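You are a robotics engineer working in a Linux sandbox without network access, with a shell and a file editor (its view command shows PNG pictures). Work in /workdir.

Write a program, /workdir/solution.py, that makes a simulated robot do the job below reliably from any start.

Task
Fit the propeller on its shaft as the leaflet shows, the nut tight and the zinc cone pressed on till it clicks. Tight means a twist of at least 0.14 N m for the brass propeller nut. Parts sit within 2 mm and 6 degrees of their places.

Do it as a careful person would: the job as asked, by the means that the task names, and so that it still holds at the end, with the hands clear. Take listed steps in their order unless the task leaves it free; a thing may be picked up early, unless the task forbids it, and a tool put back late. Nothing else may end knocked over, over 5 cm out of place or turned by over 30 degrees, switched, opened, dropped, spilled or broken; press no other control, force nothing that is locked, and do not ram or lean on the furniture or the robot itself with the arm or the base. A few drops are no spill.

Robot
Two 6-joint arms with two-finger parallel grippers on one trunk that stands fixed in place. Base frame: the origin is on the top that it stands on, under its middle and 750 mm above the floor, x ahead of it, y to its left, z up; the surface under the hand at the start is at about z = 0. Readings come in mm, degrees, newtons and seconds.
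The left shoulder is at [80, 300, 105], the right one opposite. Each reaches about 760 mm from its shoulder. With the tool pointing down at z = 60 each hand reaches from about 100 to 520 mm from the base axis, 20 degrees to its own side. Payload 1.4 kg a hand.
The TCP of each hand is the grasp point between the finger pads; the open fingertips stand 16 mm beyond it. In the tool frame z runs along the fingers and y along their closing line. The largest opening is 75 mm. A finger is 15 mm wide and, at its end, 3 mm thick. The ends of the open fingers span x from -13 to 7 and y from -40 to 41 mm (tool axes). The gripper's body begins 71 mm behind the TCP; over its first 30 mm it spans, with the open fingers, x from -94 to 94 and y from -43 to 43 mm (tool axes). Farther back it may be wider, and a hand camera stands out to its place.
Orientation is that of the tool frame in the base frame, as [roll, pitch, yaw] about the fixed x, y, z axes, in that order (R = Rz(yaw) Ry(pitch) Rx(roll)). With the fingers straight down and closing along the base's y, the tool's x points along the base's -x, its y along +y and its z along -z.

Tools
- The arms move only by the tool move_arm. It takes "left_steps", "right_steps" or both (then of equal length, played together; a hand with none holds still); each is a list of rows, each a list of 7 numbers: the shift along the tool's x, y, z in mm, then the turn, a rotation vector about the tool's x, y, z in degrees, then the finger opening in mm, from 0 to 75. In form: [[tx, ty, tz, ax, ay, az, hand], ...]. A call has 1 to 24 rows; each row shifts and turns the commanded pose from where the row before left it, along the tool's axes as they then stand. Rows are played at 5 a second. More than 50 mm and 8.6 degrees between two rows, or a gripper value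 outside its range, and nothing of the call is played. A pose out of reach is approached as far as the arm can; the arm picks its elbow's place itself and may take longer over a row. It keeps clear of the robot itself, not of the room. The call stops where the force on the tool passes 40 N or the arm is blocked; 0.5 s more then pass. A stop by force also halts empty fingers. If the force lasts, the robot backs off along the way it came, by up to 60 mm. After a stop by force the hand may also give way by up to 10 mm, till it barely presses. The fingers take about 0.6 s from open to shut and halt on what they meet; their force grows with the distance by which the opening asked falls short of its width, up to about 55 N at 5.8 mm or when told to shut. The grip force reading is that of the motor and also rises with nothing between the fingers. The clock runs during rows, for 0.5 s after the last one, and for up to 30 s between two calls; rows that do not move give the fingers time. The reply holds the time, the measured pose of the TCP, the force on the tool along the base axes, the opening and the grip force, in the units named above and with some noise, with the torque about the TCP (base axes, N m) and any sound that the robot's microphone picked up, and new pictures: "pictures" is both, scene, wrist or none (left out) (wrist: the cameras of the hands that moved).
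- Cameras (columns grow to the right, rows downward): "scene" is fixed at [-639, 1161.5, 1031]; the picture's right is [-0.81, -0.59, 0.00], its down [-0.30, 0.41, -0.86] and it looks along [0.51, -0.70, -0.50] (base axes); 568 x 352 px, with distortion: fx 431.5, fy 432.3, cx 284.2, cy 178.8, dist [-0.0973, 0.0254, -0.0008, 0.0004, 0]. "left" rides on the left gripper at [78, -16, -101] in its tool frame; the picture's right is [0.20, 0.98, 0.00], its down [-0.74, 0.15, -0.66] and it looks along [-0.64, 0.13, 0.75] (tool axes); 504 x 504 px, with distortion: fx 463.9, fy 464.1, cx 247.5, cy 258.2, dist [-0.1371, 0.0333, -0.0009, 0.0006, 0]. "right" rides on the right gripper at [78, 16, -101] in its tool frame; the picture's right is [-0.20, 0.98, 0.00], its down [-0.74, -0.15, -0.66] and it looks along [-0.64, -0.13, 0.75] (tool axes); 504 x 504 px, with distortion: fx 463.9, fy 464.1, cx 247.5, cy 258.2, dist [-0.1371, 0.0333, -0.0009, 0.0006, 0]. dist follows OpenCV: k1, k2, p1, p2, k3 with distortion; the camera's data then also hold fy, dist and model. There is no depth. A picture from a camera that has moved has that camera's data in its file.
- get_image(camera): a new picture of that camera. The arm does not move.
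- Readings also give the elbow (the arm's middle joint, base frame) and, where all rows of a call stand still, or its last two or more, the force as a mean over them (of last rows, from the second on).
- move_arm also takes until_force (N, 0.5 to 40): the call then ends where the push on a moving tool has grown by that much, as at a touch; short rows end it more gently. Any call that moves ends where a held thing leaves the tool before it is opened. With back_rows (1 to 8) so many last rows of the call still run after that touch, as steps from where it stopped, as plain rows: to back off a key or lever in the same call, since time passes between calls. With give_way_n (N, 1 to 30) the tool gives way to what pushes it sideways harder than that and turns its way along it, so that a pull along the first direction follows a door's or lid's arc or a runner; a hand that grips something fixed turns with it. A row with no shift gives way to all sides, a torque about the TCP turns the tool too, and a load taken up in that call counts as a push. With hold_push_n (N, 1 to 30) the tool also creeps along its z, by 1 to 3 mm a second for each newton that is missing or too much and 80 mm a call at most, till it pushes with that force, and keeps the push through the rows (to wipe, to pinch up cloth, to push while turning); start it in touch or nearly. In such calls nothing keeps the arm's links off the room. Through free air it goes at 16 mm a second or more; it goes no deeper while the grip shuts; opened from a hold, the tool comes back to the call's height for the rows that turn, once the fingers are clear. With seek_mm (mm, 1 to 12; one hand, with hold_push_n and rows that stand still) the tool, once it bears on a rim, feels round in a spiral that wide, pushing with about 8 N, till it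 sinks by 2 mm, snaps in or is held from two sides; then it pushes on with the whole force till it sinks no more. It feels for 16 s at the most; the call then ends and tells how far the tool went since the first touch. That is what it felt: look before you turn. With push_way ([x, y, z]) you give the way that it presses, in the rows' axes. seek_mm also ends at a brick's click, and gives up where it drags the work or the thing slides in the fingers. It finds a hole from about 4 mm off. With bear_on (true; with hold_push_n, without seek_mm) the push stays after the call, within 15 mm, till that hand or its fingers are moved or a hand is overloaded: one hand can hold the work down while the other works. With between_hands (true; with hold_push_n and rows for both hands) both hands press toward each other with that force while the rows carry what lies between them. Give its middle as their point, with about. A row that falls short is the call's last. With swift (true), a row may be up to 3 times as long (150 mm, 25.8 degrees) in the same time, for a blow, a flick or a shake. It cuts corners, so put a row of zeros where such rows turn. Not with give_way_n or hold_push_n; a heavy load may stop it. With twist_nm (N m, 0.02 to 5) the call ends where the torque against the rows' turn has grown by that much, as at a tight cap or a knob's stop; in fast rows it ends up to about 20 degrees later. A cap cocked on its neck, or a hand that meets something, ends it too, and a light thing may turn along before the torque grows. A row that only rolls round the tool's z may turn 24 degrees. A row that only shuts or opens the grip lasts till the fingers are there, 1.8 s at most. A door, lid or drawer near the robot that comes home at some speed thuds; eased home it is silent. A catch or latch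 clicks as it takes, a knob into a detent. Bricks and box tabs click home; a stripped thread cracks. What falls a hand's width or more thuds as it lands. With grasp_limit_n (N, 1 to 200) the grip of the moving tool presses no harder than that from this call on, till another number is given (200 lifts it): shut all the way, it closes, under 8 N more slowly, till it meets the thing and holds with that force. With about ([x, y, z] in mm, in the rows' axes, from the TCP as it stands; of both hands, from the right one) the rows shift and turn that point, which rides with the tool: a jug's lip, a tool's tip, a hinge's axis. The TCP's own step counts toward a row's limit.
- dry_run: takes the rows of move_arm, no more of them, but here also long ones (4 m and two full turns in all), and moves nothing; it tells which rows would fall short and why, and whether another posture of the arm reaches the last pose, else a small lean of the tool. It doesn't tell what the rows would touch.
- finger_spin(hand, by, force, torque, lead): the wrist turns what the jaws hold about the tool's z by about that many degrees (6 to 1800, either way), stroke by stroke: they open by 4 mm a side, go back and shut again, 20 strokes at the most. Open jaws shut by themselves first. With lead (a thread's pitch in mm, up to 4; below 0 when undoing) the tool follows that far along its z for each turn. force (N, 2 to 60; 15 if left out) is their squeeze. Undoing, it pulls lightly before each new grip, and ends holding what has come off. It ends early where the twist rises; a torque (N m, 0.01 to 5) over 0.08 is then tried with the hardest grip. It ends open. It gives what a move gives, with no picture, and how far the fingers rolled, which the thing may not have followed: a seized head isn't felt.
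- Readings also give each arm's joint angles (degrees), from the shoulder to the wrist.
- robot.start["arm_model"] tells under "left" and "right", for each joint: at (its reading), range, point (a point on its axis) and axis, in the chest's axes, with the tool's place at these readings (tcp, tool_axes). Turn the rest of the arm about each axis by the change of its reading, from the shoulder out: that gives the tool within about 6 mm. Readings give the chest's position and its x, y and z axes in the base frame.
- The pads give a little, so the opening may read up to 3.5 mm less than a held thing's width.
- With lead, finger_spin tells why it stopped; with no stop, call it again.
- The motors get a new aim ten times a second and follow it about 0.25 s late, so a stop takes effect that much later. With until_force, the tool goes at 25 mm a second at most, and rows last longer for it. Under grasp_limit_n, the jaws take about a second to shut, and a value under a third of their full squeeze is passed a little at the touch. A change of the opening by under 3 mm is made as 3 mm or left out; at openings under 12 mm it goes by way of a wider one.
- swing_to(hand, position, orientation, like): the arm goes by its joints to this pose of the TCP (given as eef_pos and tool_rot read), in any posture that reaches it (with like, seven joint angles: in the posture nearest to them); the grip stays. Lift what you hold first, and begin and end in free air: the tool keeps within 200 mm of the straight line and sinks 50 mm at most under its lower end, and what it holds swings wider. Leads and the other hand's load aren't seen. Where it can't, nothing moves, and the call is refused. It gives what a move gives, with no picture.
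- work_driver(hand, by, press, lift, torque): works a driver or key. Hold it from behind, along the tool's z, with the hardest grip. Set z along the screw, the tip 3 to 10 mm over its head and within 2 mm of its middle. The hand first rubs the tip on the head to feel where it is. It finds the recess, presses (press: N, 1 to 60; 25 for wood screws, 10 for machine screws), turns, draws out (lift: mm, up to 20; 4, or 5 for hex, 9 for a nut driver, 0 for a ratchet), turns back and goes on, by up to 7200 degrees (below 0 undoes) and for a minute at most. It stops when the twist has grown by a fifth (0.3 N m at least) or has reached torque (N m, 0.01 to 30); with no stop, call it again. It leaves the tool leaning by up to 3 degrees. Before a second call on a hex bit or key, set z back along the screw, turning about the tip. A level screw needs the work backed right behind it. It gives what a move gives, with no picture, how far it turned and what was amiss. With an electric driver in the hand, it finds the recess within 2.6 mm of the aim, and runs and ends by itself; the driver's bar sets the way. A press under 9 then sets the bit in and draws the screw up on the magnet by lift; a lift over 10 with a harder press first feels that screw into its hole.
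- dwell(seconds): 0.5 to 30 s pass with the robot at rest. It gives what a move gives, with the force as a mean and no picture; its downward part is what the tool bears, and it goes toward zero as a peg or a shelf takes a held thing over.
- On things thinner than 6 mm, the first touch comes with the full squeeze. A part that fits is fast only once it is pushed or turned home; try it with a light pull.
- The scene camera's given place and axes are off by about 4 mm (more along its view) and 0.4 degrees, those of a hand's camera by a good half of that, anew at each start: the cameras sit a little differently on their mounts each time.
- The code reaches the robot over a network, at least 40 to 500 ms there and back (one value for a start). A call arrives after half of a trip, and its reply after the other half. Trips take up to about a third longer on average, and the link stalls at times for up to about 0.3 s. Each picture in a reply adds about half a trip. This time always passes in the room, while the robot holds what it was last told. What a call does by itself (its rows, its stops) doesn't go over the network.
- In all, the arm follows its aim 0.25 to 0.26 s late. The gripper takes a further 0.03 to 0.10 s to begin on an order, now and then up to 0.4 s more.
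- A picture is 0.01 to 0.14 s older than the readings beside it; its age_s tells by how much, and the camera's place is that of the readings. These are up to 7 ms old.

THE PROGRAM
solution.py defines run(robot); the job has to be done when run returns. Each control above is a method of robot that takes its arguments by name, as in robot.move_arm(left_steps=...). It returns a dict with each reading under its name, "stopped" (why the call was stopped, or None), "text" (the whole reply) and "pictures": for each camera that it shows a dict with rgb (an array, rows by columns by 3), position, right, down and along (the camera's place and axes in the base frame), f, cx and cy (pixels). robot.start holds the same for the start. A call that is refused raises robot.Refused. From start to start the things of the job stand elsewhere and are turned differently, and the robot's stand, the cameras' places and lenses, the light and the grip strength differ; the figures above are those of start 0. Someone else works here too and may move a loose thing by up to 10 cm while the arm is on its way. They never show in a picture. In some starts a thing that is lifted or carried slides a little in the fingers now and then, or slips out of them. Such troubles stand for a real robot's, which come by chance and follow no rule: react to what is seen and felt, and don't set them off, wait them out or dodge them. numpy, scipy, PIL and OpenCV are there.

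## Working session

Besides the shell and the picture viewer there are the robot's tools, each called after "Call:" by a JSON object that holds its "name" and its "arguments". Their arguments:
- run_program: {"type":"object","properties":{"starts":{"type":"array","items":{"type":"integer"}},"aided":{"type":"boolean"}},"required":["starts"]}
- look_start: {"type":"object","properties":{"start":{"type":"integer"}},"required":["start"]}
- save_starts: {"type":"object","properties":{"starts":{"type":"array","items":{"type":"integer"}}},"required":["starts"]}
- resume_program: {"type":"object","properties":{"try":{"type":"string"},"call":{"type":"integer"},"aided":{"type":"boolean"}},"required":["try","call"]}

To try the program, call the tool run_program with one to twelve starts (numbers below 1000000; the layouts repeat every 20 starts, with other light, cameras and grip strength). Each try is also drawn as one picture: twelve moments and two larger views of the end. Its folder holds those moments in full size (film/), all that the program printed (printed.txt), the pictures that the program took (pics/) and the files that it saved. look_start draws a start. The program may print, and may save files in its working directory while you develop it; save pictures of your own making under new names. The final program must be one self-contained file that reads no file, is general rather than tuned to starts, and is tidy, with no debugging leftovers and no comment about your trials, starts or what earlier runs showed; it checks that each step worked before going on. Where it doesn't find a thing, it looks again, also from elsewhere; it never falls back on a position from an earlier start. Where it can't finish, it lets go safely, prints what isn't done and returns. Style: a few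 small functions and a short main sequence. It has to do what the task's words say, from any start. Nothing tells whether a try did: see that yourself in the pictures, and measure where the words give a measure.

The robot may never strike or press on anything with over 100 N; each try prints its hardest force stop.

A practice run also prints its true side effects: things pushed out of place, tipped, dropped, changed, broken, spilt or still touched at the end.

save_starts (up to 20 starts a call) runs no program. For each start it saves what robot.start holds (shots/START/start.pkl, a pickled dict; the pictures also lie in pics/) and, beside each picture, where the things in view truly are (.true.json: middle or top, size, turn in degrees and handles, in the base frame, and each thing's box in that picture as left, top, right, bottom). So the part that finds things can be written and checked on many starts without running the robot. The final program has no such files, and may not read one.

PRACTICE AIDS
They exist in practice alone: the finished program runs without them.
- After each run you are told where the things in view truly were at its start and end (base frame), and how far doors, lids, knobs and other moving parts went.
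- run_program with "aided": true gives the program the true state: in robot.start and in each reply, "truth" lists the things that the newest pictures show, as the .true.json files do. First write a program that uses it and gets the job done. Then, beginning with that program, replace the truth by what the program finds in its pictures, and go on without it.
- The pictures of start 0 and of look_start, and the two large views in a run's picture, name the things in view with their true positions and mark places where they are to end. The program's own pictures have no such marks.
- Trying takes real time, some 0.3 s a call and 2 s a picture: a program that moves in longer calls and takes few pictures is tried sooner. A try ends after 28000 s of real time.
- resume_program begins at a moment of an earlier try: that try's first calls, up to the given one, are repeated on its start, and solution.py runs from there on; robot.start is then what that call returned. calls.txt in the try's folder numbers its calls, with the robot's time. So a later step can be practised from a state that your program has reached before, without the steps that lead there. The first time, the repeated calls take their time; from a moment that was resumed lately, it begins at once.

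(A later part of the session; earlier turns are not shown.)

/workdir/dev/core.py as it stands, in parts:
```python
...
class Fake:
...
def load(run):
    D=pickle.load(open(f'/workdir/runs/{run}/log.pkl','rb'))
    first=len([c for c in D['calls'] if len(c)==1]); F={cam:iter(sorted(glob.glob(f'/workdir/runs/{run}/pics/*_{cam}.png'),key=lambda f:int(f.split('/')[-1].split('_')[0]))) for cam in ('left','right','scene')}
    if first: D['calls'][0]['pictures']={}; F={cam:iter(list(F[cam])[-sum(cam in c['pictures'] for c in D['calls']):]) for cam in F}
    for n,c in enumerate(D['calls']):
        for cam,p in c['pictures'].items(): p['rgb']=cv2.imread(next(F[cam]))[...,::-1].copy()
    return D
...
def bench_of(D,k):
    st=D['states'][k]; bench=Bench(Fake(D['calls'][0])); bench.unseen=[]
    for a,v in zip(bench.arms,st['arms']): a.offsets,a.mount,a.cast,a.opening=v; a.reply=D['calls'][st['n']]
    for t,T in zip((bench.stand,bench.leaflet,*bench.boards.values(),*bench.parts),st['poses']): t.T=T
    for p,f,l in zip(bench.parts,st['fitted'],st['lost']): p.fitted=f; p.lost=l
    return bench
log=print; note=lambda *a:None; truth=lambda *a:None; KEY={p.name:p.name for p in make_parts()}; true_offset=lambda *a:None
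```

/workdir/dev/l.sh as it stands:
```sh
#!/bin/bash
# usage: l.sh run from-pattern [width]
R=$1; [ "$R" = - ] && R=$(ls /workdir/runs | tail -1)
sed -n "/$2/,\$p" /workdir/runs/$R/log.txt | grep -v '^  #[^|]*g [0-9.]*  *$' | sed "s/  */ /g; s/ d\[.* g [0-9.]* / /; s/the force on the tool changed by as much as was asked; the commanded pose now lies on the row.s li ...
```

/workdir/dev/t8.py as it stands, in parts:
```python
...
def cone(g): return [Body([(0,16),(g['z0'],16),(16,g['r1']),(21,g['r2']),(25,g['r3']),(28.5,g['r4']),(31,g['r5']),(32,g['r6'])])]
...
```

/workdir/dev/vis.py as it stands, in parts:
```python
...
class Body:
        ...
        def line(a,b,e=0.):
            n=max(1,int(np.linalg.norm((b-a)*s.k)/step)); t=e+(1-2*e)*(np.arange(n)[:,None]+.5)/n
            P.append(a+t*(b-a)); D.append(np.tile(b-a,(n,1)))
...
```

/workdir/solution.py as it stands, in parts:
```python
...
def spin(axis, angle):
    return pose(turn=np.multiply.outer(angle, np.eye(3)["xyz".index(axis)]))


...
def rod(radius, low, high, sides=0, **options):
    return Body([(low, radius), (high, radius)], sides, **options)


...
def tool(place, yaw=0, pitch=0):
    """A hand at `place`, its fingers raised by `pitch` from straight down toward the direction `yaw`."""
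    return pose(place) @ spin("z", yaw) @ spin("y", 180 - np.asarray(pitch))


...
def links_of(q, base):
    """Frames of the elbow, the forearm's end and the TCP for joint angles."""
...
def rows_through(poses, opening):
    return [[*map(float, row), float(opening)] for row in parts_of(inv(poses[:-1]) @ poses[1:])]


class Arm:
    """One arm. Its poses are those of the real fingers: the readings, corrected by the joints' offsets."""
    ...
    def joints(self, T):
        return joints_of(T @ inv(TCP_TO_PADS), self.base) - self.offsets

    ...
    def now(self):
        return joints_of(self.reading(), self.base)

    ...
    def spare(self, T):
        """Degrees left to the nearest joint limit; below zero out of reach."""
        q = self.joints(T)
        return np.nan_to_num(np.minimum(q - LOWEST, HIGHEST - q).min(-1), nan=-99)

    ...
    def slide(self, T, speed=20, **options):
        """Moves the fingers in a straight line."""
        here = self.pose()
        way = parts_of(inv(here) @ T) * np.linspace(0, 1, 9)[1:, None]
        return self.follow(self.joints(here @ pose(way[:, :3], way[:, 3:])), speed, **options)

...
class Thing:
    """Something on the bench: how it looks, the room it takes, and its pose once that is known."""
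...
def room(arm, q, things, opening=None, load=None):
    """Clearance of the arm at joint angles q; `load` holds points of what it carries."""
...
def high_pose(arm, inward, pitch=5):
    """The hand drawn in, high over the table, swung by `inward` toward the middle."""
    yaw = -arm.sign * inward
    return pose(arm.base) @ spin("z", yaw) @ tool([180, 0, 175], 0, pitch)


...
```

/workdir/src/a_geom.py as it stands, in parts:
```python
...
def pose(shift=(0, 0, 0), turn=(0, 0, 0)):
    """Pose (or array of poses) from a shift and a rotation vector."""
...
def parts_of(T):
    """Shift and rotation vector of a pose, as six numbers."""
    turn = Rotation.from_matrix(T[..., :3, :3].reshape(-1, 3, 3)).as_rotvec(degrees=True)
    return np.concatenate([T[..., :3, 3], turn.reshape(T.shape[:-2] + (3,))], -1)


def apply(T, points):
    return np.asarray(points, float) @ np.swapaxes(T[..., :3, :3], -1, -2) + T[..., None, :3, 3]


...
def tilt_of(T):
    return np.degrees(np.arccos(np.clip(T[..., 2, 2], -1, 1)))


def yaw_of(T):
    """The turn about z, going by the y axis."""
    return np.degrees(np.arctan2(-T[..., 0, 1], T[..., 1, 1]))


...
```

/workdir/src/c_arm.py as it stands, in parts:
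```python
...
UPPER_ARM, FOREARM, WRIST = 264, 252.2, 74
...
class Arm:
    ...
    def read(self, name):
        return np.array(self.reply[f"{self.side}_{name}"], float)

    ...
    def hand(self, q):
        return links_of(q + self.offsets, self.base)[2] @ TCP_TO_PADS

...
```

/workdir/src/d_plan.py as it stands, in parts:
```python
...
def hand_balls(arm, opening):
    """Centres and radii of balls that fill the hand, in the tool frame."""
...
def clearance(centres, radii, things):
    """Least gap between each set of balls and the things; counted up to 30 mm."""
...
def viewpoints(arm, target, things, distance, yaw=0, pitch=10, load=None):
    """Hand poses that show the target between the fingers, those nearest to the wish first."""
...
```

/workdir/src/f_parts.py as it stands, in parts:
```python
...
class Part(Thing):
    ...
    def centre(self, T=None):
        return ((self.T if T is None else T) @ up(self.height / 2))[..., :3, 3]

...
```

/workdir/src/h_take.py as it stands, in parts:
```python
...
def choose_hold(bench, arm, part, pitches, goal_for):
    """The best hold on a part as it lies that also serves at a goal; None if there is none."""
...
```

View /workdir/pics/m.png

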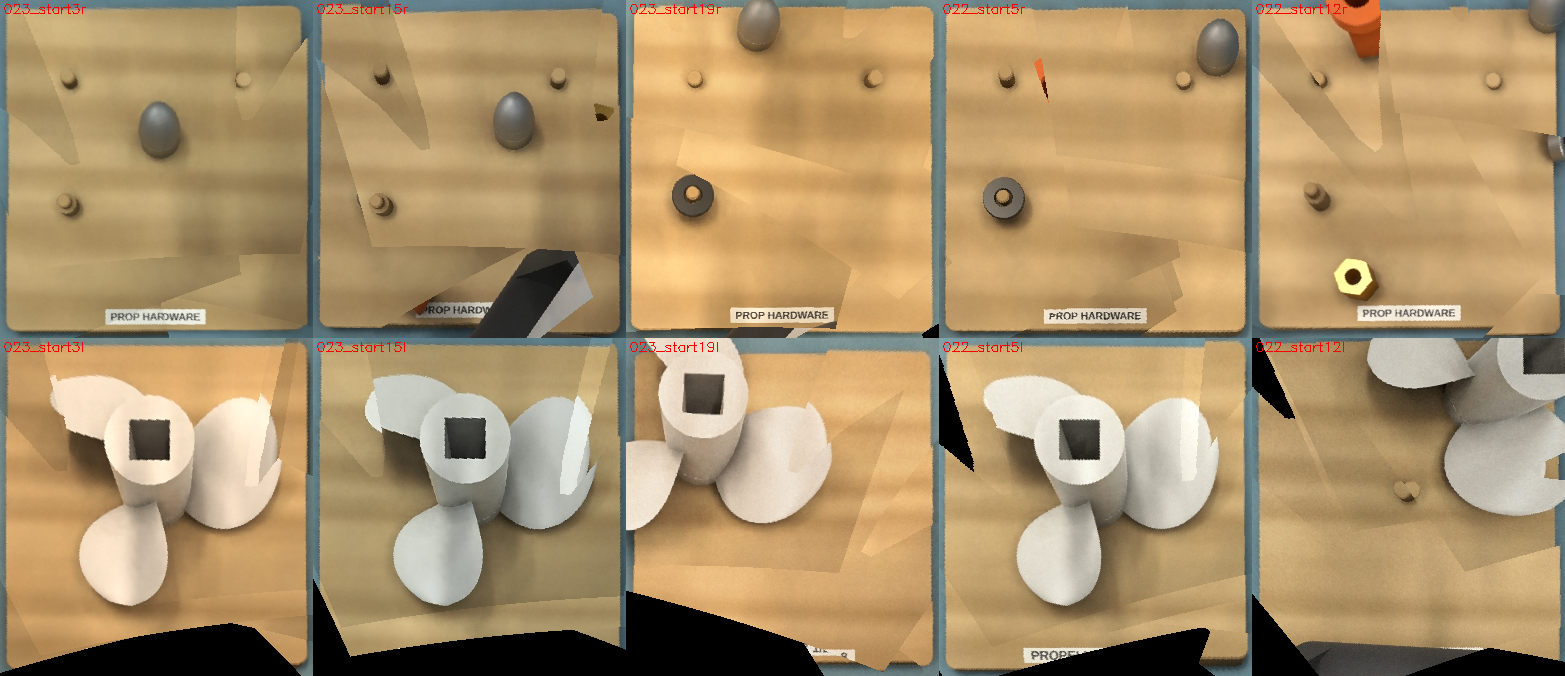

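```bash
cd /workdir && for r in runs/02[0-3]*; do grep -A12 "put down" $r/log.txt | grep -v "^  #" | grep -A1 "put down" | grep -v "^--" | sed "s/  */ /g; s#^#$(basename $r) #" | cut -c1-120; done; python3 - <<'E'
exec(open('/workdir/dev/core.py').read())
import os
for run in sorted(os.listdir('runs')):
    try: D=pickle.load(open(f'runs/{run}/log.pkl','rb')); D['calls']
    except Exception as e: continue
    k=0
    for n,c in enumerate(D['calls']):
        for l in c.get('text','').split('\n'):
            if 'out of reach' in l:
                k+=1
                if k<3: print(run,n,l[50:200],c[l.split()[0]+'_joint angles'])
D=pickle.load(open(f'runs/023_start6/log.pkl','rb'))
for n in (156,157,158,187,188,189,209,210,211): c=D['calls'][n]; print(n,c['left_joint angles'],c['left_eef_pos'],c['left_tool_rot'],c['left_contact_force'])
E
```

```text
020_start14  put down sleeve [ 333.2 -295. 26.7] tilt 79
020_start14  track sleeve [ 331.8 -298.2 19.3] tilt 78 score 0.38
020_start14  put down lock washer [ 333.2 -295. 10. ] tilt 0
020_start14  track lock washer [ 334.2 -294.2 12.9] tilt 3 score 0.82
020_start14  put down lock washer [ 333.2 -295. 14. ] tilt 15
020_start14  track lock washer [ 333.3 -295.5 13. ] tilt 3 score 0.82
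020_start14  put down lock washer [ 333.2 -295. 14. ] tilt 15
020_start14  track lock washer [ 335.1 -297.3 13.2] tilt 3 score 0.81
020_start14  put down lock washer [ 333.2 -295. 14. ] tilt 15
020_start14  track lock washer [ 336. -295.4 13. ] tilt 3 score 0.81
020_start14  put down lock washer [ 333.2 -295. 14. ] tilt 15
020_start14  track lock washer [ 334.4 -293.7 12.8] tilt 3 score 0.82
020_start14  put down lock washer [ 333.2 -295. 14. ] tilt 15
020_start14  track lock washer [ 333.2 -295.2 12.7] tilt 3 score 0.82
020_start14  put down lock washer [ 333.2 -295. 14. ] tilt 15
020_start14 !! TROUBLE the lock washer could not be taken well
020_start14  put down lock washer [ 333.2 -295. 14. ] tilt 15
020_start14  track lock washer [ 334.6 -296.2 13. ] tilt 3 score 0.82
020_start14  put down lock washer [ 333.2 -295. 14. ] tilt 15
020_start14  track lock washer [ 333.6 -295.4 12.4] tilt 3 score 0.81
020_start14  put down lock washer [ 333.2 -295. 14. ] tilt 15
020_start14  track lock washer [ 334.2 -295. 13. ] tilt 3 score 0.82
020_start14  put down lock washer [ 333.2 -295. 14. ] tilt 15
020_start14 !! TROUBLE the lock washer could not be taken well
020_start14  put down lock washer [ 333.2 -295. 14. ] tilt 15
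020_start14  track lock washer [ 334.3 -293.8 13.1] tilt 3 score 0.82
020_start14  put down lock washer [ 333.2 -295. 14. ] tilt 15
020_start14  track lock washer [ 335.1 -295.3 12.7] tilt 3 score 0.81
020_start14  put down lock washer [ 333.2 -295. 14. ] tilt 15
020_start14  track lock washer [ 334.3 -294.9 13. ] tilt 3 score 0.82
020_start14  put down lock washer [ 333.2 -295. 14. ] tilt 15
020_start14  track lock washer [ 335.2 -294.2 13. ] tilt 3 score 0.82
020_start14  put down lock washer [ 333.2 -295. 14. ] tilt 15
020_start14  track lock washer [ 333.8 -296.8 13. ] tilt 3 score 0.83
020_start14  put down lock washer [ 333.2 -295. 14. ] tilt 15
020_start14  track lock washer [ 334. -295.7 13.1] tilt 3 score 0.81
020_start14  put down lock washer [ 333.2 -295. 14. ] tilt 15
020_start14 !! TROUBLE the lock washer could not be taken well
021_start14  put down sleeve [ 332.4 -294.8 24.9] tilt 79
021_start14  track sleeve [ 328.6 -297.1 25.5] tilt 78 score 0.51
021_start14  put down sleeve [ 332.4 -294.8 35.5] tilt 0
021_start14  track sleeve [ 338.4 -295.9 35.4] tilt 1 score 0.75
021_start9  put down cone [ 280.9 -342.2 31.4] tilt 38
021_start9  track cone [ 273. -352.1 23. ] tilt 2 score 0.66
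022_start10  put down sleeve [ 320.8 -292.9 37.2] tilt 10
022_start10  track sleeve [ 319.3 -298.6 34.9] tilt 1 score 0.73
022_start9  put down cone [ 282.2 -341.5 22.9] tilt 122
022_start9  track cone [ 259.1 -354.6 17.1] tilt 119 score 0.20
022_start9  put down cone [ 282.2 -341.5 22.9] tilt 122
022_start9  track cone [ 273.5 -340.4 23. ] tilt 104 score 0.51
022_start9  put down cone [ 282.2 -341.5 29.2] tilt 19
022_start9  track cone [ 275.7 -338.8 22.9] tilt 1 score 0.72
023_start3  put down sleeve [ 285.8 -306.5 27.7] tilt 79
023_start3  track sleeve [ 289. -310.8 25.6] tilt 79 score 0.47
023_start3  put down sleeve [ 285.8 -306.5 35.5] tilt 0
023_start3  track sleeve [ 293.9 -306. 34.9] tilt 1 score 0.66
023_start6  put down sleeve [285.8 362.1 27.9] tilt 79
023_start6  track sleeve [295.5 362.1 31.8] tilt 80 score 0.27
023_start6  put down sleeve [285.8 362.1 37.1] tilt 10
023_start6  track sleeve [305.4 347. 33.9] tilt 1 score 0.12
023_start6  put down sleeve [285.8 362.1 37.1] tilt 10
023_start6  track sleeve [299.4 350.4 54.8] tilt 5 score 0.08
023_start6  put down sleeve [285.8 362.1 37. ] tilt 10
023_start6  track sleeve [278. 344.1 30.2] tilt 2 score 0.11
017_start2 348 arm can: row 2 (row 2: joint 4 at its end (1 is at the shoulder); short by 2.0 mm and 3.0 degrees) [71.4, 7.0, 0.0, 90.7, 78.9, 119.9, 85.6]
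018_start2 333 arm can: row 2 (row 2: joint 4 at its end (1 is at the shoulder); short by 6.0 mm and 0.0 degrees) [71.3, 9.4, 0.0, 81.8, 87.9, 119.5, 88.8]
020_start2 272 arm can: row 1 (row 1: the arm can't take that pose from this posture; short by 0.0 mm and 3.0 degrees) [66.8, -6.7, 0.0, 103.7, 56.2, 103.8, 28.0]
023_start3 59 arm can: row 4 (row 4: the arm would meet the robot's body; short by 3.0 mm and 1.0 degrees) [35.7, -42.9, 0.0, 155.9, 35.8, 110.5, 32.8]
023_start3 111 rm can: row 10 (row 10: joint 4 at its end (1 is at the shoulder); short by 13.0 mm and 4.0 degrees) [-18.8, -13.0, 0.0, 103.9, 87.3, 89.0, 4.8]
023_start6 217 rm can: row 17 (row 17: the arm would meet the robot's body; short by 10.0 mm and 2.0 degrees) [-13.6, -46.3, 0.0, 148.2, 35.0, 94.5, 6.8]
023_start6 218 rm can: row 1 (row 1: the arm would meet the robot's body; short by 11.0 mm and 1.0 degrees) [-13.6, -46.2, 0.0, 148.3, 35.2, 94.7, 6.9]
156 [-16.0, -50.1, 0.0, 158.1, 20.0, 91.6, -0.3] [280.6, 368.5, 72.9] [178.0, 51.9, -164.5] [0.5, -0.5, 0.6]
157 [-15.9, -49.4, 0.0, 160.7, 14.8, 91.5, -0.3] [287.2, 369.6, 66.3] [178.0, 53.8, -164.7] [-0.3, 0.7, 2.4]
158 [-15.9, -49.6, 0.0, 161.2, 15.5, 91.5, -0.3] [283.6, 368.7, 61.9] [178.0, 52.9, -164.6] [-0.3, -0.9, -1.5]
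187 [-39.1, -43.5, 0.0, 158.1, 21.3, 48.3, -36.8] [280.9, 362.1, 69.4] [176.4, 57.5, 162.8] [1.3, 0.8, 0.9]
188 [-39.1, -42.3, 0.0, 160.4, 15.9, 47.1, -37.0] [286.8, 363.5, 64.3] [173.7, 59.2, 159.6] [-0.7, -1.4, 1.1]
189 [-39.1, -42.1, 0.0, 160.4, 15.9, 47.1, -37.0] [286.8, 363.5, 63.8] [174.0, 59.2, 159.8] [-0.2, -0.5, -0.3]
209 [-14.0, -46.6, 0.0, 155.7, 22.3, 93.6, -0.5] [280.5, 365.9, 71.1] [175.9, 48.5, -166.8] [1.1, 0.6, 0.9]
210 [-13.8, -46.0, 0.0, 158.1, 17.2, 93.5, -0.4] [287.9, 367.1, 65.5] [176.0, 50.6, -166.7] [1.6, 0.0, 0.9]
211 [-13.8, -45.7, 0.0, 158.1, 18.2, 93.8, -0.1] [284.5, 366.5, 61.6] [176.0, 49.3, -166.4] [0.7, 0.0, 0.5]
```

```bash
cd /workdir && dev/l.sh 023_start17 '== cone' 170 | head -40; python3 dev/stat.py 023
```

```text
== cone
 track cone [ 140.2 -267.7 23.9] tilt 0 score 0.00
 found cone [308.8 48. 16. ] tilt 2 score 0.38
 examine cone [293.5 32.5 10.5] tilt 28 score 0.15 [(0.15, 27), (0.14, 132), (0.12, 3)] true [([151.0, -266.0, 25.0], 0)]
!! TROUBLE the cone was not found
!! TROUBLE the cone was not found
!! TROUBLE the cone was not found
!! TROUBLE the cone was not found
!! TROUBLE the cone was not found
!! TROUBLE the cone was not found
!! TROUBLE the cone was not found
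!! TROUBLE the cone was not found
!! TROUBLE the cone was not found
!! TROUBLE the cone was not found
!! FAILED the cone could not be fitted
023_start15 DONE picks 1111111 overs 1111111 lowers 2111110 strokes 42 ['17', '6'] notflats 0 trouble 0 slips 0 thud 0
023_start17 FAILED picks 1111110 overs 1111110 lowers 2111110 strokes 42 ['43', '8'] notflats 0 trouble 10 slips 0 thud 0
023_start19 DONE picks 1111111 overs 1111111 lowers 2111110 strokes 42 ['39', '4'] notflats 0 trouble 0 slips 0 thud 0
023_start3 DONE picks 1131111 overs 1111111 lowers 1261110 strokes 20 ['5', '-0'] notflats 0 trouble 1 slips 0 thud 0
023_start6 FAILED picks 1190000 overs 1100000 lowers 2200000 strokes 0 [] notflats 0 trouble 10 slips 0 thud 0
thrust washer 10 true-est fwd/side/z [ 1.2  0.2 -0.5] sd [0.9 0.3 0.3]
sleeve 8 true-est fwd/side/z [ 0.9  0.4 -1.1] sd [1.1 0.5 0.4]
spacer 8 true-est fwd/side/z [-0.4  0.5 -0.1] sd [0.7 0.3 0.6]
lock washer 8 true-est fwd/side/z [-0.7  0.5  0.1] sd [0.9 0.3 0.4]
nut 8 true-est fwd/side/z [ 0.1  0.4 -0.6] sd [0.6 0.4 0.6]
cone 6 true-est fwd/side/z [ 0.1  0.1 -1. ] sd [0.3 0.6 0.6]
thrust washer 5 on-shaft height error, score [-3.1  0.7] min [-3.4  0.7] max [-2.5  0.8]
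propeller 5 on-shaft height error, score [-1.3  0.7] min [-1.9  0.6] max [-0.8  0.7]
sleeve 4 on-shaft height error, score [0.1 0.6] min [-0.3  0.6] max [0.9 0.6]
spacer 4 on-shaft height error, score [0.4 0.6] min [-0.1  0.5] max [0.7 0.7]
lock washer 4 on-shaft height error, score [0.8 0.7] min [0.1 0.7] max [1.5 0.7]
nut 50 on-shaft height error, score [0.6 0.7] min [-0.3  0.5] max [1.5 0.8]
cone 3 on-shaft height error, score [1.2 0.7] min [0.7 0.7] max [1.5 0.8]
```

```bash
cd /workdir && cat > /tmp/t.py <<'E'
exec(open('/workdir/dev/core.py').read())
D=load('023_start17'); bench=bench_of(D,6); cone=bench.parts[6]
print(cone.centre(), D['states'][6]['n'])
for arm in bench.arms:
    things=[t for t in bench.things(arm) if t is not bench.other_hand]+[bench.lid]
    for d in (200,240,300):
        v=viewpoints(arm,cone.centre(),things,d,0,0); print(arm.side,d,len(v),[ (parts_of(h)[:3],round(yaw_of(h)),round(180-tilt_of(h))) for h in v[:2]])
cone.T=pose([151,-266,9])
for arm in bench.arms:
    for g,p in [(seat_for, np.arange(20, 46, 5)), (rest_for, np.arange(-130, 131, 5))]:
        choose_hold(bench,arm,cone,p,g)
E
python3 /tmp/t.py; grep -n -A12 "== cone" runs/023_start17/log.txt | sed 's/  */ /g' | cut -c1-160; dev/l.sh 023_start3 '== sleeve' 150 | sed -n '12,50p'
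```

```text
[ 140.25 -267.69   23.88] 442
left 200 0 []
left 240 0 []
left 300 4 [(array([199.07, -28.57, 213.23]), -112, 20), (array([204.89, -14.13, 191.27]), -112, 25)]
right 200 0 []
right 240 0 []
right 300 0 []
   plan cone seat_for 0 cost inf 
   plan cone rest_for 0 cost inf 
   plan cone seat_for 0 cost inf 
   plan cone rest_for 77 cost 3.8 ('pitch 10', array([0., 0., 0.]), array([ -2.94, -18.23, 144.91,  59.76,  -7.68,  28.54]))
621:== cone
622- #443 t706.5 r n1 d[0. 0. 0. 0. 0. 0.] w75 {'pictures': 'wrist'} -> [156.4, -70.9, 201.7] F [0.0, 0.9, 1.0] M [0.02, 0.0, -0.02] w 75.0 g 0.0 
623- track cone [ 140.2 -267.7 23.9] tilt 0 score 0.00
624- found cone [308.8 48. 16. ] tilt 2 score 0.38
625- #444 t711.3 r n16 d[-182.6 -84. 220.9 -24.8 -9.2 -65.4] w75 {} -> [331.3, -6.6, 103.1] F [0.5, -0.9, 0.1] M [0.02, -0.03, -0.01] w 75.0 g 0.0 
626- #445 t712.1 r n1 d[0. 0. 0. 0. 0. 0.] w75 {'pictures': 'wrist'} -> [331.2, -6.7, 103.0] F [-0.7, -0.8, 0.2] M [0.0, -0.04, 0.01] w 75.0 g 0.1 
627- examine cone [293.5 32.5 10.5] tilt 28 score 0.15 [(0.15, 27), (0.14, 132), (0.12, 3)] true [([151.0, -266.0, 25.0], 0)]
628- #446 t713.3 r n1 d[0. 0. 0. 0. 0. 0.] w75 {'pictures': 'wrist'} -> [331.1, -6.8, 102.9] F [-0.3, -0.3, 1.0] M [-0.01, -0.03, -0.02] w 75.0 g 0.1 
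629- #447 t714.6 r n1 d[0. 0. 0. 0. 0. 0.] w75 {'pictures': 'wrist'} -> [331.1, -6.8, 102.8] F [-0.5, -0.2, 0.5] M [-0.04, -0.04, 0.0] w 75.0 g 0.0 
630- #448 t719.0 r n15 d[ 177.9 139.6 -119.4 21.4 10.6 57. ] w75 {} -> [91.4, -206.0, 138.8] F [0.1, 0.4, -0.2] M [0.01, -0.01, 0.03] w 75.0 g 0.0 
631- #449 t719.8 r n1 d[0. 0. 0. 0. 0. 0.] w75 {'pictures': 'wrist'} -> [91.4, -206.1, 138.7] F [-0.7, 0.2, 0.0] M [0.0, 0.0, 0.02] w 75.0 g 0.0 
632- #450 t723.0 r n9 d[-105.9 -139.5 -4.9 4.8 0.8 56.6] w75 {} -> [239.1, -277.8, 143.6] F [-1.5, -0.4, 0.2] M [0.02, 0.05, -0.02] w 75.0 g 0.0 
633- #451 t723.8 r n1 d[0. 0. 0. 0. 0. 0.] w75 {'pictures': 'wrist'} -> [239.1, -277.9, 143.7] F [-0.4, -1.0, -0.1] M [-0.01, 0.01, 0.03] w 75.0 g 0.1 
 #129 t261.1 r n8 STOP 8: FORCE
 track sleeve [ 289. -310.8 25.6] tilt 79 score 0.47
 track nut [ 393.3 -374.1 7.5] tilt 24 score 0.71
 examine sleeve [ 291.8 -308.1 24.4] tilt 81 score 0.58 [(0.58, 81), (0.58, 81), (0.57, 81)] true [([299.0, -298.0, 25.0], 79)]
 plan sleeve seat_for 0 cost inf 
 plan sleeve seat_for 0 cost inf 
 plan sleeve rest_for 407 cost 4.4 ('pitch 50', array([0., 0., 0.]), array([ 37.8, 8.5, 129. , 49.9, 33.8, -39.1]))
 track sleeve [ 291.4 -311.2 25.9] tilt 80 score 0.40
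 track sleeve [ 290.2 -310.9 28.3] tilt 79 score 0.44
 at grasp, miss [-0.9 -0.1 -2. ]
 in hand sleeve [ 0.3 -1.4 -1.1 2.5 0.8 3.7] score 0.47
 put down sleeve [ 285.8 -306.5 35.5] tilt 0
 track sleeve [ 293.9 -306. 34.9] tilt 1 score 0.66
 track nut [ 394.4 -372.4 6.4] tilt 24 score 0.73
 plan sleeve seat_for 310 cost 2.7 ('pitch 35', array([0., 0., 0.]), array([ 2.4, -31.8, 143.9, 31.2, 3.1, 5.5]))
 track sleeve [ 295.5 -305.8 33.5] tilt 1 score 0.62
 track sleeve [ 294.6 -306.2 33.9] tilt 1 score 0.63
 at grasp, miss [ 0.5 -0.5 0.5]
 in hand sleeve [-0.3 0.3 -0.8 0.4 0.1 -0.1] score 0.59
 in hand sleeve [-0.4 -0.1 0.8 -0.3 0.3 -0.1] score 0.64
 shaft [-0.4 -1.9 -0.4] score 0.55
 aim sleeve [ 1.5 1.3 172.9] yaw 17 true [ 1. 2. 172.4] tilt 1 yaw -48.0
 in hand sleeve [-0.1 -0. 0.1 0.1 -0.1 0.1] score 0.64
 shaft [-1.2 -0.6 -1.2] score 0.49
 aim sleeve [ 2.1 -1.9 175.1] yaw 17 true [ 2. -1. 173.4] tilt 1 yaw -48.0
 over [0, 0] [-0.3 0.5 92.4] true [ 0. 0. 162.4] tilt 0 yaw -48.0
 then [-1.1 0.8 -8.1] true [ -1. 1. 150.4] tilt 1 yaw -48.0
 #173 t348.7 r n9 STOP 9: FORCE
 height 3.8 of -0.1 true [ 0. 1. 73.5] tilt 1 yaw -48.0
 #174 t353.3 r n18 STOP 18: FORCE
 #175 t354.6 r n2 STOP 2: FORCE
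 height 4.2 of -0.1 true [ 0. 1. 74.5] tilt 1 yaw -51.0
 #177 t360.4 r n2 STOP 2: FORCE
 height 3.4 of -0.1 true [ 0. 0. 73.5] tilt 1 yaw -52.0
 #178 t365.0 r n18 STOP 18: FORCE
 #179 t366.4 r n2 STOP 2: FORCE
 height 3.9 of -0.1 true [ 0. 0. 74.5] tilt 1 yaw -54.0
 #180 t371.4 r n18 STOP 18: FORCE
 #181 t372.8 r n2 STOP 2: FORCE
```

```bash
cd /workdir && dev/l.sh 023_start3 '== sleeve' 150 | sed -n '50,90p'; dev/l.sh 023_start3 '== propeller' 150 | sed -n '1,25p'
```

```text
 #181 t372.8 r n2 STOP 2: FORCE
 height 3.8 of -0.1 true [ 0. 0. 74.5] tilt 2 yaw -55.0
 #183 t378.7 r n2 STOP 2: FORCE
 height 3.5 of -0.1 true [ 0. 0. 74.5] tilt 1 yaw -55.0
 shaft [ 1.2 -1.5 -0.2] score 0.27
 on shaft sleeve [ 0.1 0.5 0.2 -0.4 0.2 2.6] score 0.63 true [ 0. 0. 71.5] tilt 0 yaw -55.0
== spacer
 track spacer [ 363.1 -165.6 9.2] tilt 2 score 0.68
 track lock washer [ 280.6 -166.7 22.7] tilt 1 score 0.67
 track cone [ 334.7 -240.9 22.4] tilt 1 score 0.69
 plan spacer seat_for 213 cost 1.3 ('pitch 30', array([0., 0., 0.]), array([ 26.3, 0.9, 129.7, 17.5, -0.6, -0.3]))
 track spacer [ 364.7 -166.2 9.2] tilt 1 score 0.54
 track spacer [ 364.7 -166. 9.6] tilt 1 score 0.58
 #196 t401.7 r n4 STOP 4: FORCE
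 at grasp, miss [-0.4 0.2 -2.1]
 in hand spacer [ 1.8 -0.9 -1.9 0.2 -0. -0. ] score 0.56
 in hand spacer [ 0.4 -0.1 -0.6 -0.3 0.4 0.8] score 0.53
 shaft [-1.9 -1.3 0.4] score 0.54
 aim spacer [ -0.3 -1.1 174. ] yaw 50 true [ -1. -1. 174.] tilt 1 yaw -136.0
 in hand spacer [-0.1 -0.1 0.2 0. -0.2 0.1] score 0.53
 shaft [-1.9 -1.6 0.6] score 0.53
 aim spacer [ -0.7 0.4 173.4] yaw 50 true [ -1. 0. 174.] tilt 1 yaw -136.0
 over [0, 0] [ 0.1 -0.1 39.3] true [ -1. 0. 164.] tilt 1 yaw -135.0
 then [ 0.9 0.1 -8.2] true [ -1. 1. 152.] tilt 1 yaw -135.0
 height -0.3 of -0.2 true [ 0. 1. 124.] tilt 1 yaw -135.0
 shaft [-0.4 -0.7 -0.4] score 0.33
 on shaft spacer [ 0. 0.7 -0.1 0.3 -0.1 -0.5] score 0.53 true [ 0. 1. 124.] tilt 0 yaw -135.0
== lock washer
 track lock washer [ 279. -167.3 25. ] tilt 3 score 0.69
 plan lock washer seat_for 330 cost 1.5 ('pitch 30', array([0., 0., 0.]), array([ 33.9, -18.4, 142.4, 24.2, 0.4, 1.6]))
 track lock washer [ 281.4 -166.8 19. ] tilt 1 score 0.56
 track lock washer [ 281.8 -166.2 18. ] tilt 1 score 0.56
 at grasp, miss [-0.1 -0.5 -0.1]
 in hand lock washer [-1.7 0.2 0.3 0.2 0.2 -0.8] score 0.67
 in hand lock washer [-0.1 -0. 0.2 -0.1 0. 0. ] score 0.68
 shaft [-0.8 -2.5 0.3] score 0.46
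 aim lock washer [ 0.5 0.6 170.1] yaw 50 true [ 0. 1. 169.8] tilt 1 yaw -68.0
 in hand lock washer [-0.1 -0. 0.2 -0.1 -0.1 -0.2] score 0.68
 shaft [-1.1 -2.9 0.6] score 0.48
 aim lock washer [ 1.7 0.8 173.3] yaw 50 true [ 1. 0. 173.8] tilt 0 yaw -69.0
 over [0, 0] [-0.6 -0.5 32.4] true [ -1. -1. 164.8] tilt 1 yaw -69.0
== propeller
 track propeller [342.8 268.3 34.1] tilt 1 score 0.69
 plan propeller seat_for 287 cost 1.2 ('pitch 30', array([0., 0., 0.]), array([ -4.5, -13.6, 132.8, 35.3, -0.7, -7.7]))
 track propeller [342.6 268.3 35.5] tilt 1 score 0.79
 track propeller [342.5 268.6 36. ] tilt 1 score 0.68
 at grasp, miss [ 0.7 0.4 -0.6]
 in hand propeller [-0.1 -0.1 -0.8 -0.5 0. 0.5] score 0.52
 in hand propeller [ 4. -0.1 3.5 2.1 3.7 2. ] score 0.46
 aim propeller [ -3. 5. 167.3] yaw -50 true [-11. 1. 167.] tilt 4 yaw -140.0
 in hand propeller [-0. -0. 0. 0.1 -0. 0. ] score 0.50
 aim propeller [ -0.4 0.7 172.3] yaw -48 true [-10. -2. 172.] tilt 0 yaw -138.0
 over [0, 0] [ -0.1 0.2 104.3] true [-10. -3. 163.] tilt 0 yaw -138.0
 then [-0.8 -1.5 -7.4] true [-10. -4. 152.] tilt 0 yaw -138.0
 #103 t204.5 l n24 STOP 13: FORCE
 height 63.3 of -0.4 true [-11. -1. 122.] tilt 1 yaw -138.0
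 height -0.0 of -0.4 true [-11. -1. 59.] tilt 1 yaw -138.0
 shaft [-0.7 0.9 -1.1] score 0.24
 on shaft propeller [ 0.2 -0.2 -1.3 0. -0.1 -2.6] score 0.70 true [-11. -1. 59.] tilt 0 yaw -138.0
== sleeve
 track sleeve [ 489.4 -251.5 14.5] tilt 79 score 0.55
 examine sleeve [ 491. -249.2 14.2] tilt 78 score 0.59 [(0.59, 78), (0.58, 78), (0.58, 78)] true [([496.0, -231.0, 16.0], 79)]
 plan sleeve seat_for 0 cost inf 
 plan sleeve seat_for 0 cost inf 
 plan sleeve rest_for 37 cost 13.4 ('pitch 90', array([0., 0., 0.]), array([ -0.9, 45.4, 65.8, 57.2, -27.5, -2.4]))
 track sleeve [ 489.8 -249. 11.4] tilt 77 score 0.57
```

```bash
cd /workdir && cat build.sh final.sh && cat > dev/x_self.py <<'E'


def run(robot):
    import pickle
    arm = Arm(robot, "right")
    arm.slide(high_pose(arm, 0), 35)
    out = []
    rng = np.random.default_rng(5)
    while len(out) < 900:
        b, r = rng.uniform(-60, 100), rng.uniform(50, 300)
        T = pose(arm.base) @ spin("z", b) @ tool([r, 0, rng.choice([rng.uniform(10, 70), rng.uniform(10, 260)])], rng.uniform(-130, 130), rng.uniform(-30, 70)) @ spin("z", rng.uniform(-40, 40))
        if arm.spare(T) < 0: continue
        q = arm.joints(T)
        feet = [Thing("f", [rod(50, 0, 150)], T=pose(arm.base)), Thing("t", [rod(70, 0, 400)], T=pose())]
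        if room(arm, q, feet) > 29 and rng.random() < .9: continue
        path = arm.now() + (q - arm.now()) * (np.linspace(0, 1, 25) ** .6)[:, None]
        try: r = robot.dry_run(right_steps=rows_through(links_of(path, arm.base)[2], 75))
        except robot.Refused as e: continue
        out.append((path, r))
    pickle.dump(out, open("self.pkl", "wb"))
    print(out[0][1], out[1][1]["text"], out[2][1]["text"])
E
cat src/[a-y]_*.py dev/x_self.py | grep -v '#DEV' > solution.py; python3 -c "import ast;ast.parse(open('/workdir/solution.py').read())"
```

```text
#!/bin/bash
# usage: build.sh extra files
cd /workdir; cat src/[a-y]_*.py "$@" > solution.py; python3 -m py_compile solution.py && wc -l solution.py
#!/bin/bash
cd /workdir; cat src/[a-y]_*.py | grep -v '#DEV$' > solution.py; python3 -m py_compile solution.py && wc -l solution.py
```

Call:
{"name": "run_program", "arguments": {"starts": [17], "aided": true}}

```text
start 17: the program ran to its end; ended at 89 s after 901 calls; force stops 0; side effects: none; picture: runs/024_start17/film.png
truly, at the start (base frame, mm): propeller shaft stand middle [168.0, -78.0, 80.0], turned -91.0 degrees; brass thrust washer middle [398.0, -358.0, 13.0], turned 89.0 degrees; white propeller middle [269.0, 166.0, 37.0], turned -90.0 degrees; orange drive sleeve middle [269.0, -415.0, 36.0], turned 63.0 degrees; steel spacer middle [386.0, -169.0, 4.0], turned -27.0 degrees; dark lock washer middle [235.0, -255.0, 18.0], turned -90.0 degrees; brass propeller nut middle [266.0, -337.0, 15.0], turned -105.0 degrees; zinc nose cone middle [151.0, -266.0, 25.0], turned -168.0 degrees; hardware board middle [265.0, -325.0, 11.0], turned -90.0 degrees; propeller board middle [265.0, 175.0, 11.0], turned -90.0 degrees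; propeller leaflet middle [535.0, -75.0, 133.0], turned -90.0 degrees
truly, at the end (base frame, mm): propeller shaft stand middle [168.0, -78.0, 80.0], turned -91.0 degrees; brass thrust washer middle [398.0, -358.0, 13.0], turned 89.0 degrees; white propeller middle [269.0, 166.0, 37.0], turned -90.0 degrees; orange drive sleeve middle [269.0, -415.0, 36.0], turned 63.0 degrees; steel spacer middle [386.0, -169.0, 4.0], turned -27.0 degrees; dark lock washer middle [235.0, -255.0, 18.0], turned -90.0 degrees; brass propeller nut middle [266.0, -337.0, 15.0], turned -105.0 degrees; zinc nose cone middle [151.0, -266.0, 25.0], turned -168.0 degrees; hardware board middle [265.0, -325.0, 11.0], turned -90.0 degrees; propeller board middle [265.0, 175.0, 11.0], turned -90.0 degrees; propeller leaflet middle [535.0, -75.0, 133.0], turned -90.0 degrees
{'stopped': None, 'text': 'every row is in reach', 'every row is in reach': '', 'truth': [{'name': 'propeller shaft stand', 'centre': [168.0, -78.0, 80.0], 'size': [160.0, 140.0, 160.0], 'yaw': -91.0, 'tilt': 0, 'foot_top_z': [0.0, 160.0]}, {'name': 'brass thrust washer', 'centre': [398.0, -358.0, 13.0], 'size': [38.0, 38.0, 9.0], 'yaw': 89.0, 'tilt': 27, 'foot_top_z': [0.0, 25.0]}, {'name': 'white propeller', 'centre': [269.0, 166.0, 37.0], 'size': [170.0, 175.0, 56.0], 'yaw': -90.0, 'tilt': 0, 'foot_top_z': [9.0, 65.0]}, {'name': 'orange drive sleeve', 'centre': [269.0, -415.0, 36.0], 'size': [40.0, 40.0, 53.0], 'yaw': 63.0, 'tilt': 0, 'foot_top_z': [9.0, 62.0]}, {'name': 'steel spacer', 'centre': [386.0, -169.0, 4.0], 'size': [30.0, 30.0, 8.0], 'yaw': -27.0, 'tilt': 0, 'foot_top_z': [0.0, 8.0]}, {'name': 'dark lock washer', 'centre': [235.0, -255.0, 18.0], 'size': [32.0, 32.0, 2.0], 'yaw': -90.0, 'tilt': 0, 'foot_top_z':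 [17.0, 20.0]}, {'name': 'brass propeller nut', 'centre': [266.0, -337.0, 15.0], 'size': [29.0, 25.0, 12.0], 'yaw': -105.0, 'tilt': 0, 'foot_top_z': [9.0, 21.0]}, {'name': 'zinc nose cone', 'centre': [151.0, -266.0, 25.0], 'size': [32.0, 32.0, 32.0], 'yaw': -168.0, 'tilt': 0, 'foot_top_z': [9.0, 41.0]}, {'name': 'hardware board', 'centre': [265.0, -325.0, 11.0], 'size': [240.0, 260.0, 22.0], 'yaw': -90.0, 'tilt': 0, 'foot_top_z': [0.0, 22.0]}, {'name': 'propeller board', 'centre': [265.0, 175.0, 11.0], 'size': [240.0, 260.0, 21.0], 'yaw': -90.0, 'tilt': 0, 'foot_top_z': [0.0, 21.0]}, {'name': 'propeller leaflet', 'centre': [535.0, -75.0, 133.0], 'size': [420.0, 193.0, 265.0], 'yaw': -90.0, 'tilt': 0, 'foot_top_z': [0.0, 265.0]}], 'pictures': {}} every row is in reach right hand would fall short: row 8, 9, 10, 11, 12, 13, 14, 15, 16, 17, 18, 19, 20, 21, 22, 23, 24 (row 8: the arm would meet the robot's body; short by 8.0 mm and 3.0 degrees; no clear posture reaches the last pose from here)
```

```bash
cd /workdir && cat > /tmp/t.py <<'E'
exec(open('/workdir/dev/core.py').read())
import re, collections
out=pickle.load(open('runs/024_start17/self.pkl','rb'))
arm=Arm(Fake(17),'right')
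why=collections.Counter(); ok=[]; bad=[]
for path,r in out:
    m=re.search(r'\(row (\d+): ([^;]*); short by ([\d.]+) mm',r['text'])
    if not m: ok+=list(path[1:]); why['ok']+=1; continue
    k=int(m[1]); why[m[2]]+=1; ok+=list(path[1:k])
    if 'meet' in m[2]: bad.append((path[k],m[2]))
print(why)
ok=np.array(ok); B=np.array([b[0] for b in bad])
pickle.dump((ok,B),open('/tmp/self.pkl','wb'))
cs,rs=hand_balls(arm,75)
def G(q,rad,h,at):
    th=[Thing('f',[rod(rad,0,h)],T=pose(at))]
    return clearance(apply(arm.hand(q),cs),rs,th)
print('trunk',np.percentile(G(B,70,400,[0,0,0]),[0,10,50,90]),np.percentile(G(ok,70,400,[0,0,0]),[0,1,10]))
for rad,h in (50,150),(60,150),(60,170),(65,170),(50,190),(70,150):
    b=np.minimum(G(B,rad,h,arm.base),G(B,70,400,[0,0,0])); o=G(ok,rad,h,arm.base)
    print(rad,h,'bad gap pct',np.percentile(b,[10,50,75,90,97,100]),'ok gap',np.percentile(o,[0,.3,1,3,10]))
import matplotlib; matplotlib.use('Agg'); import matplotlib.pyplot as plt
f,ax=plt.subplots(1,3,figsize=(15,5))
# nearest ball in the swung frame
for Q,c in ((ok[::3],'g'),(B,'r')):
    P=apply(arm.hand(Q),cs)-arm.base
    P=np.einsum('nij,nkj->nki',spin('z',-Q[:,0])[:,:3,:3],P)
    d=np.hypot(np.hypot(P[...,0],P[...,1]),np.maximum(P[...,2]-110,0))-rs; k=d.argmin(1); p=P[np.arange(len(P)),k]
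    ax[0].plot(np.hypot(p[:,0],p[:,1])-rs[k],p[:,2],c+'.',ms=2 if c=='g' else 4); ax[1].plot(p[:,0],p[:,1],c+'.',ms=2 if c=='g' else 4); ax[2].plot(Q[:,2],Q[:,3],c+'.',ms=2 if c=='g' else 4)
ax[0].set_xlim(0,150)
plt.tight_layout(); plt.savefig('pics/m.png',dpi=80)
E
python3 /tmp/t.py
```

```text
Counter({"the arm would meet the robot's body": 501, 'ok': 399})
trunk [-92.09 -50.79  30.    30.  ] [-85.56 -45.51  26.72]
50 150 bad gap pct [-50.79   1.25   9.76  18.69  28.38  30.  ] ok gap [-24.31 -15.46  -8.86  -0.92  12.02]
60 150 bad gap pct [-50.79  -5.81   3.51  14.56  23.33  30.  ] ok gap [-31.63 -19.74 -14.55  -6.55   5.74]
60 170 bad gap pct [-50.79 -12.42  -2.78   5.47  14.98  26.01] ok gap [-38.51 -30.05 -23.26 -15.32  -2.53]
65 170 bad gap pct [-50.79 -15.49  -6.04   2.36  10.76  22.61] ok gap [-39.5  -32.99 -25.77 -18.29  -5.22]
50 190 bad gap pct [-50.79 -12.73  -0.49  11.28  22.4   30.  ] ok gap [-45.45 -29.56 -25.14 -18.03  -4.96]
70 150 bad gap pct [-50.79 -12.77  -1.51  10.87  18.81  28.38] ok gap [-39.19 -26.25 -19.59 -12.07  -0.67]Traceback (most recent call last):
  File "/tmp/t.py", line 22, in <module>
    import matplotlib; matplotlib.use('Agg'); import matplotlib.pyplot as plt
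    ^^^^^^^^^^^^^^^^^
ModuleNotFoundError: No module named 'matplotlib'
```

```bash
cd /workdir && cat > /tmp/t.py <<'E'
exec(open('/workdir/dev/core.py').read())
arm=Arm(Fake(17),'right')
ok,B=pickle.load(open('/tmp/self.pkl','rb'))
cs,rs=hand_balls(arm,75)
im=np.full((520,1500,3),255,np.uint8)
def dot(x,y,c,r): cv2.circle(im,(int(x),int(y)),r,c,-1)
for Q,c,r in ((ok[::2],(0,170,0),1),(B,(0,0,255),2)):
    W=apply(arm.hand(Q),cs); P=W-arm.base
    far=(np.hypot(W[...,0],W[...,1])-rs).min(1)>110
    P=np.einsum('nij,nkj->nki',spin('z',-Q[:,0])[:,:3,:3],P)
    d=np.hypot(np.hypot(P[...,0],P[...,1]),np.maximum(P[...,2]-110,0))-rs; k=d.argmin(1); p=P[np.arange(len(P)),k]
    for q,pp,kk,f,w in zip(Q,p,k,far,W):
        if not f:
            j=(np.hypot(w[:,0],w[:,1])-rs).argmin(); dot(1250+ (np.hypot(*w[j,:2])-rs[j])*1.5,500-w[j,2]*1.5,c,r); continue
        dot(20+(np.hypot(*pp[:2])-rs[kk])*2,500-pp[2]*2,c,r); dot(450+pp[0]*2,260-pp[1]*2,c,r); dot(800+(q[2]-100)*5,400-q[3]*3,c,r)
for v in range(0,250,50): cv2.line(im,(20,500-v*2),(330,500-v*2),(0,0,0)); cv2.line(im,(20+v*2 if v<200 else 20,0),(20+v*2 if v<200 else 20,500),(0,0,0)); cv2.line(im,(1250+int(v*1.5),0),(1250+int(v*1.5),500),(0,0,0))
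cv2.circle(im,(450,260),100,(0,0,0))
cv2.imwrite('pics/m.png',im)
E
python3 /tmp/t.py
```

```text
(no output)
```

View /workdir/pics/m.png

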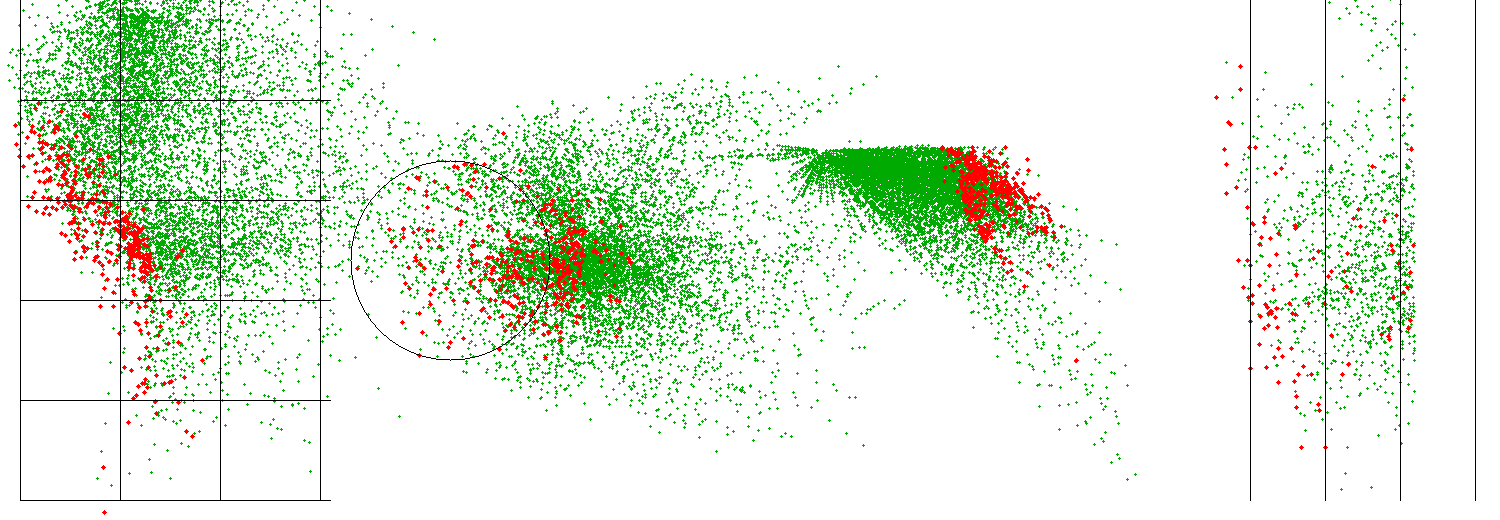

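```bash
cd /workdir && cat > /tmp/t.py <<'E'
exec(open('/workdir/dev/core.py').read())
arm=Arm(Fake(17),'right')
ok,B=pickle.load(open('/tmp/self.pkl','rb'))
cs,rs=hand_balls(arm,75)
def gaps(Q):
    W=apply(arm.hand(Q),cs); el=links_of(Q,arm.base)[0]
    L=apply(inv(el),W)
    up_=(norm(L-np.clip(L*[0,0,1],-UPPER_ARM,0),axis=-1)-rs).min(1)
    P=W-arm.base
    foot=(norm(P-np.clip(P*[0,0,1],0,90),axis=-1)-rs).min(1)
    trunk=(np.hypot(W[...,0],W[...,1])-rs).min(1)
    return up_,foot,trunk
ub,fb,tb=gaps(B); uo,fo,to=gaps(ok)
for ru in (36,40,44,48,52,56,60):
  for rf in (50,60,70):
    for rt in (70,):
        b=np.minimum.reduce([ub-ru,fb-rf,tb-rt]); o=np.minimum.reduce([uo-ru,fo-rf,to-rt])
        print(ru,rf,rt,'missed %.3f'%(b>0).mean(),'false %.3f'%(o<0).mean(), np.percentile(b,[90,97,100]))
b=np.minimum.reduce([ub-52,fb-60,tb-70])
for k in np.argsort(-b)[:15]: print(B[k].round(),round(ub[k]),round(fb[k]),round(tb[k]), arm.hand(B[k])[:3,3].round())
E
python3 /tmp/t.py
```

```text
36 50 70 missed 0.389 false 0.138 [10.97 22.43 36.01]
36 60 70 missed 0.355 false 0.144 [ 8.88 19.22 30.32]
36 70 70 missed 0.096 false 0.170 [-0.21  9.22 20.32]
40 50 70 missed 0.329 false 0.170 [ 7.09 18.43 36.01]
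40 60 70 missed 0.315 false 0.174 [ 6.72 18.3  27.25]
40 70 70 missed 0.090 false 0.195 [-0.62  9.22 20.32]
44 50 70 missed 0.220 false 0.206 [ 3.14 14.64 33.8 ]
44 60 70 missed 0.214 false 0.208 [ 2.97 14.3  26.01]
44 70 70 missed 0.086 false 0.225 [-0.86  9.22 20.32]
48 50 70 missed 0.088 false 0.249 [-0.86 11.42 29.8 ]
48 60 70 missed 0.086 false 0.250 [-0.91 10.43 26.01]
48 70 70 missed 0.070 false 0.259 [-1.57  9.22 20.23]
52 50 70 missed 0.064 false 0.304 [-4.51  7.42 25.8 ]
52 60 70 missed 0.062 false 0.304 [-4.51  6.48 25.8 ]
52 70 70 missed 0.050 false 0.307 [-4.91  6.3  18.35]
56 50 70 missed 0.050 false 0.367 [-8.01  3.56 21.8 ]
56 60 70 missed 0.050 false 0.367 [-8.01  3.42 21.8 ]
56 70 70 missed 0.042 false 0.368 [-8.02  2.48 16.01]
60 50 70 missed 0.026 false 0.439 [-12.01  -0.31  17.8 ]
60 60 70 missed 0.026 false 0.439 [-12.01  -0.31  17.8 ]
60 70 70 missed 0.022 false 0.440 [-12.01  -1.34  16.01]
[ 60.  -2. 134.  67.  -4.  30.] 78 86 132 [  90. -183.   40.]
[ 68. -30. 155.  13.  23.   7.] 73 83 135 [ 203. -102.   40.]
[ 43. -14. 140.  64.  -8.  63.] 70 90 94 [ 112. -164.   46.]
[ 81. -24. 136.  67.  -1. -55.] 67 90 102 [ 118. -169.   71.]
[ 76.  -2. 138.  65.  14. -47.] 66 85 101 [ 158. -208.   38.]
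[ 65. -20. 147.  56.  11. -68.] 66 83 152 [ 183. -213.   30.]
[100. -41. 151.  53.  32.  89.] 65 88 94 [  77. -129.   50.]
[ 42. -16. 137.  68. -16.  26.] 64 88 157 [ 100. -177.   70.]
[ 78. -26. 142.  63.   1. -70.] 63 85 107 [ 135. -174.   53.]
[ 31. -24. 151.  54. -13.  81.] 63 79 114 [ 132. -162.   25.]
[ 75. -31. 138.  70. -10. -78.] 60 83 99 [ 111. -171.   75.]
[ 56.  -2. 132.  72.   0. -37.] 60 79 141 [ 146. -223.   53.]
[ 89. -29. 150.  45.  41.  40.] 60 68 110 [ 146. -149.   44.]
[ 60. -15. 151.  56.  26. -60.] 59 74 165 [ 205. -266.   33.]
[ 91. -50. 156.  46.  27.  75.] 59 80 106 [  92. -128.   47.]
```

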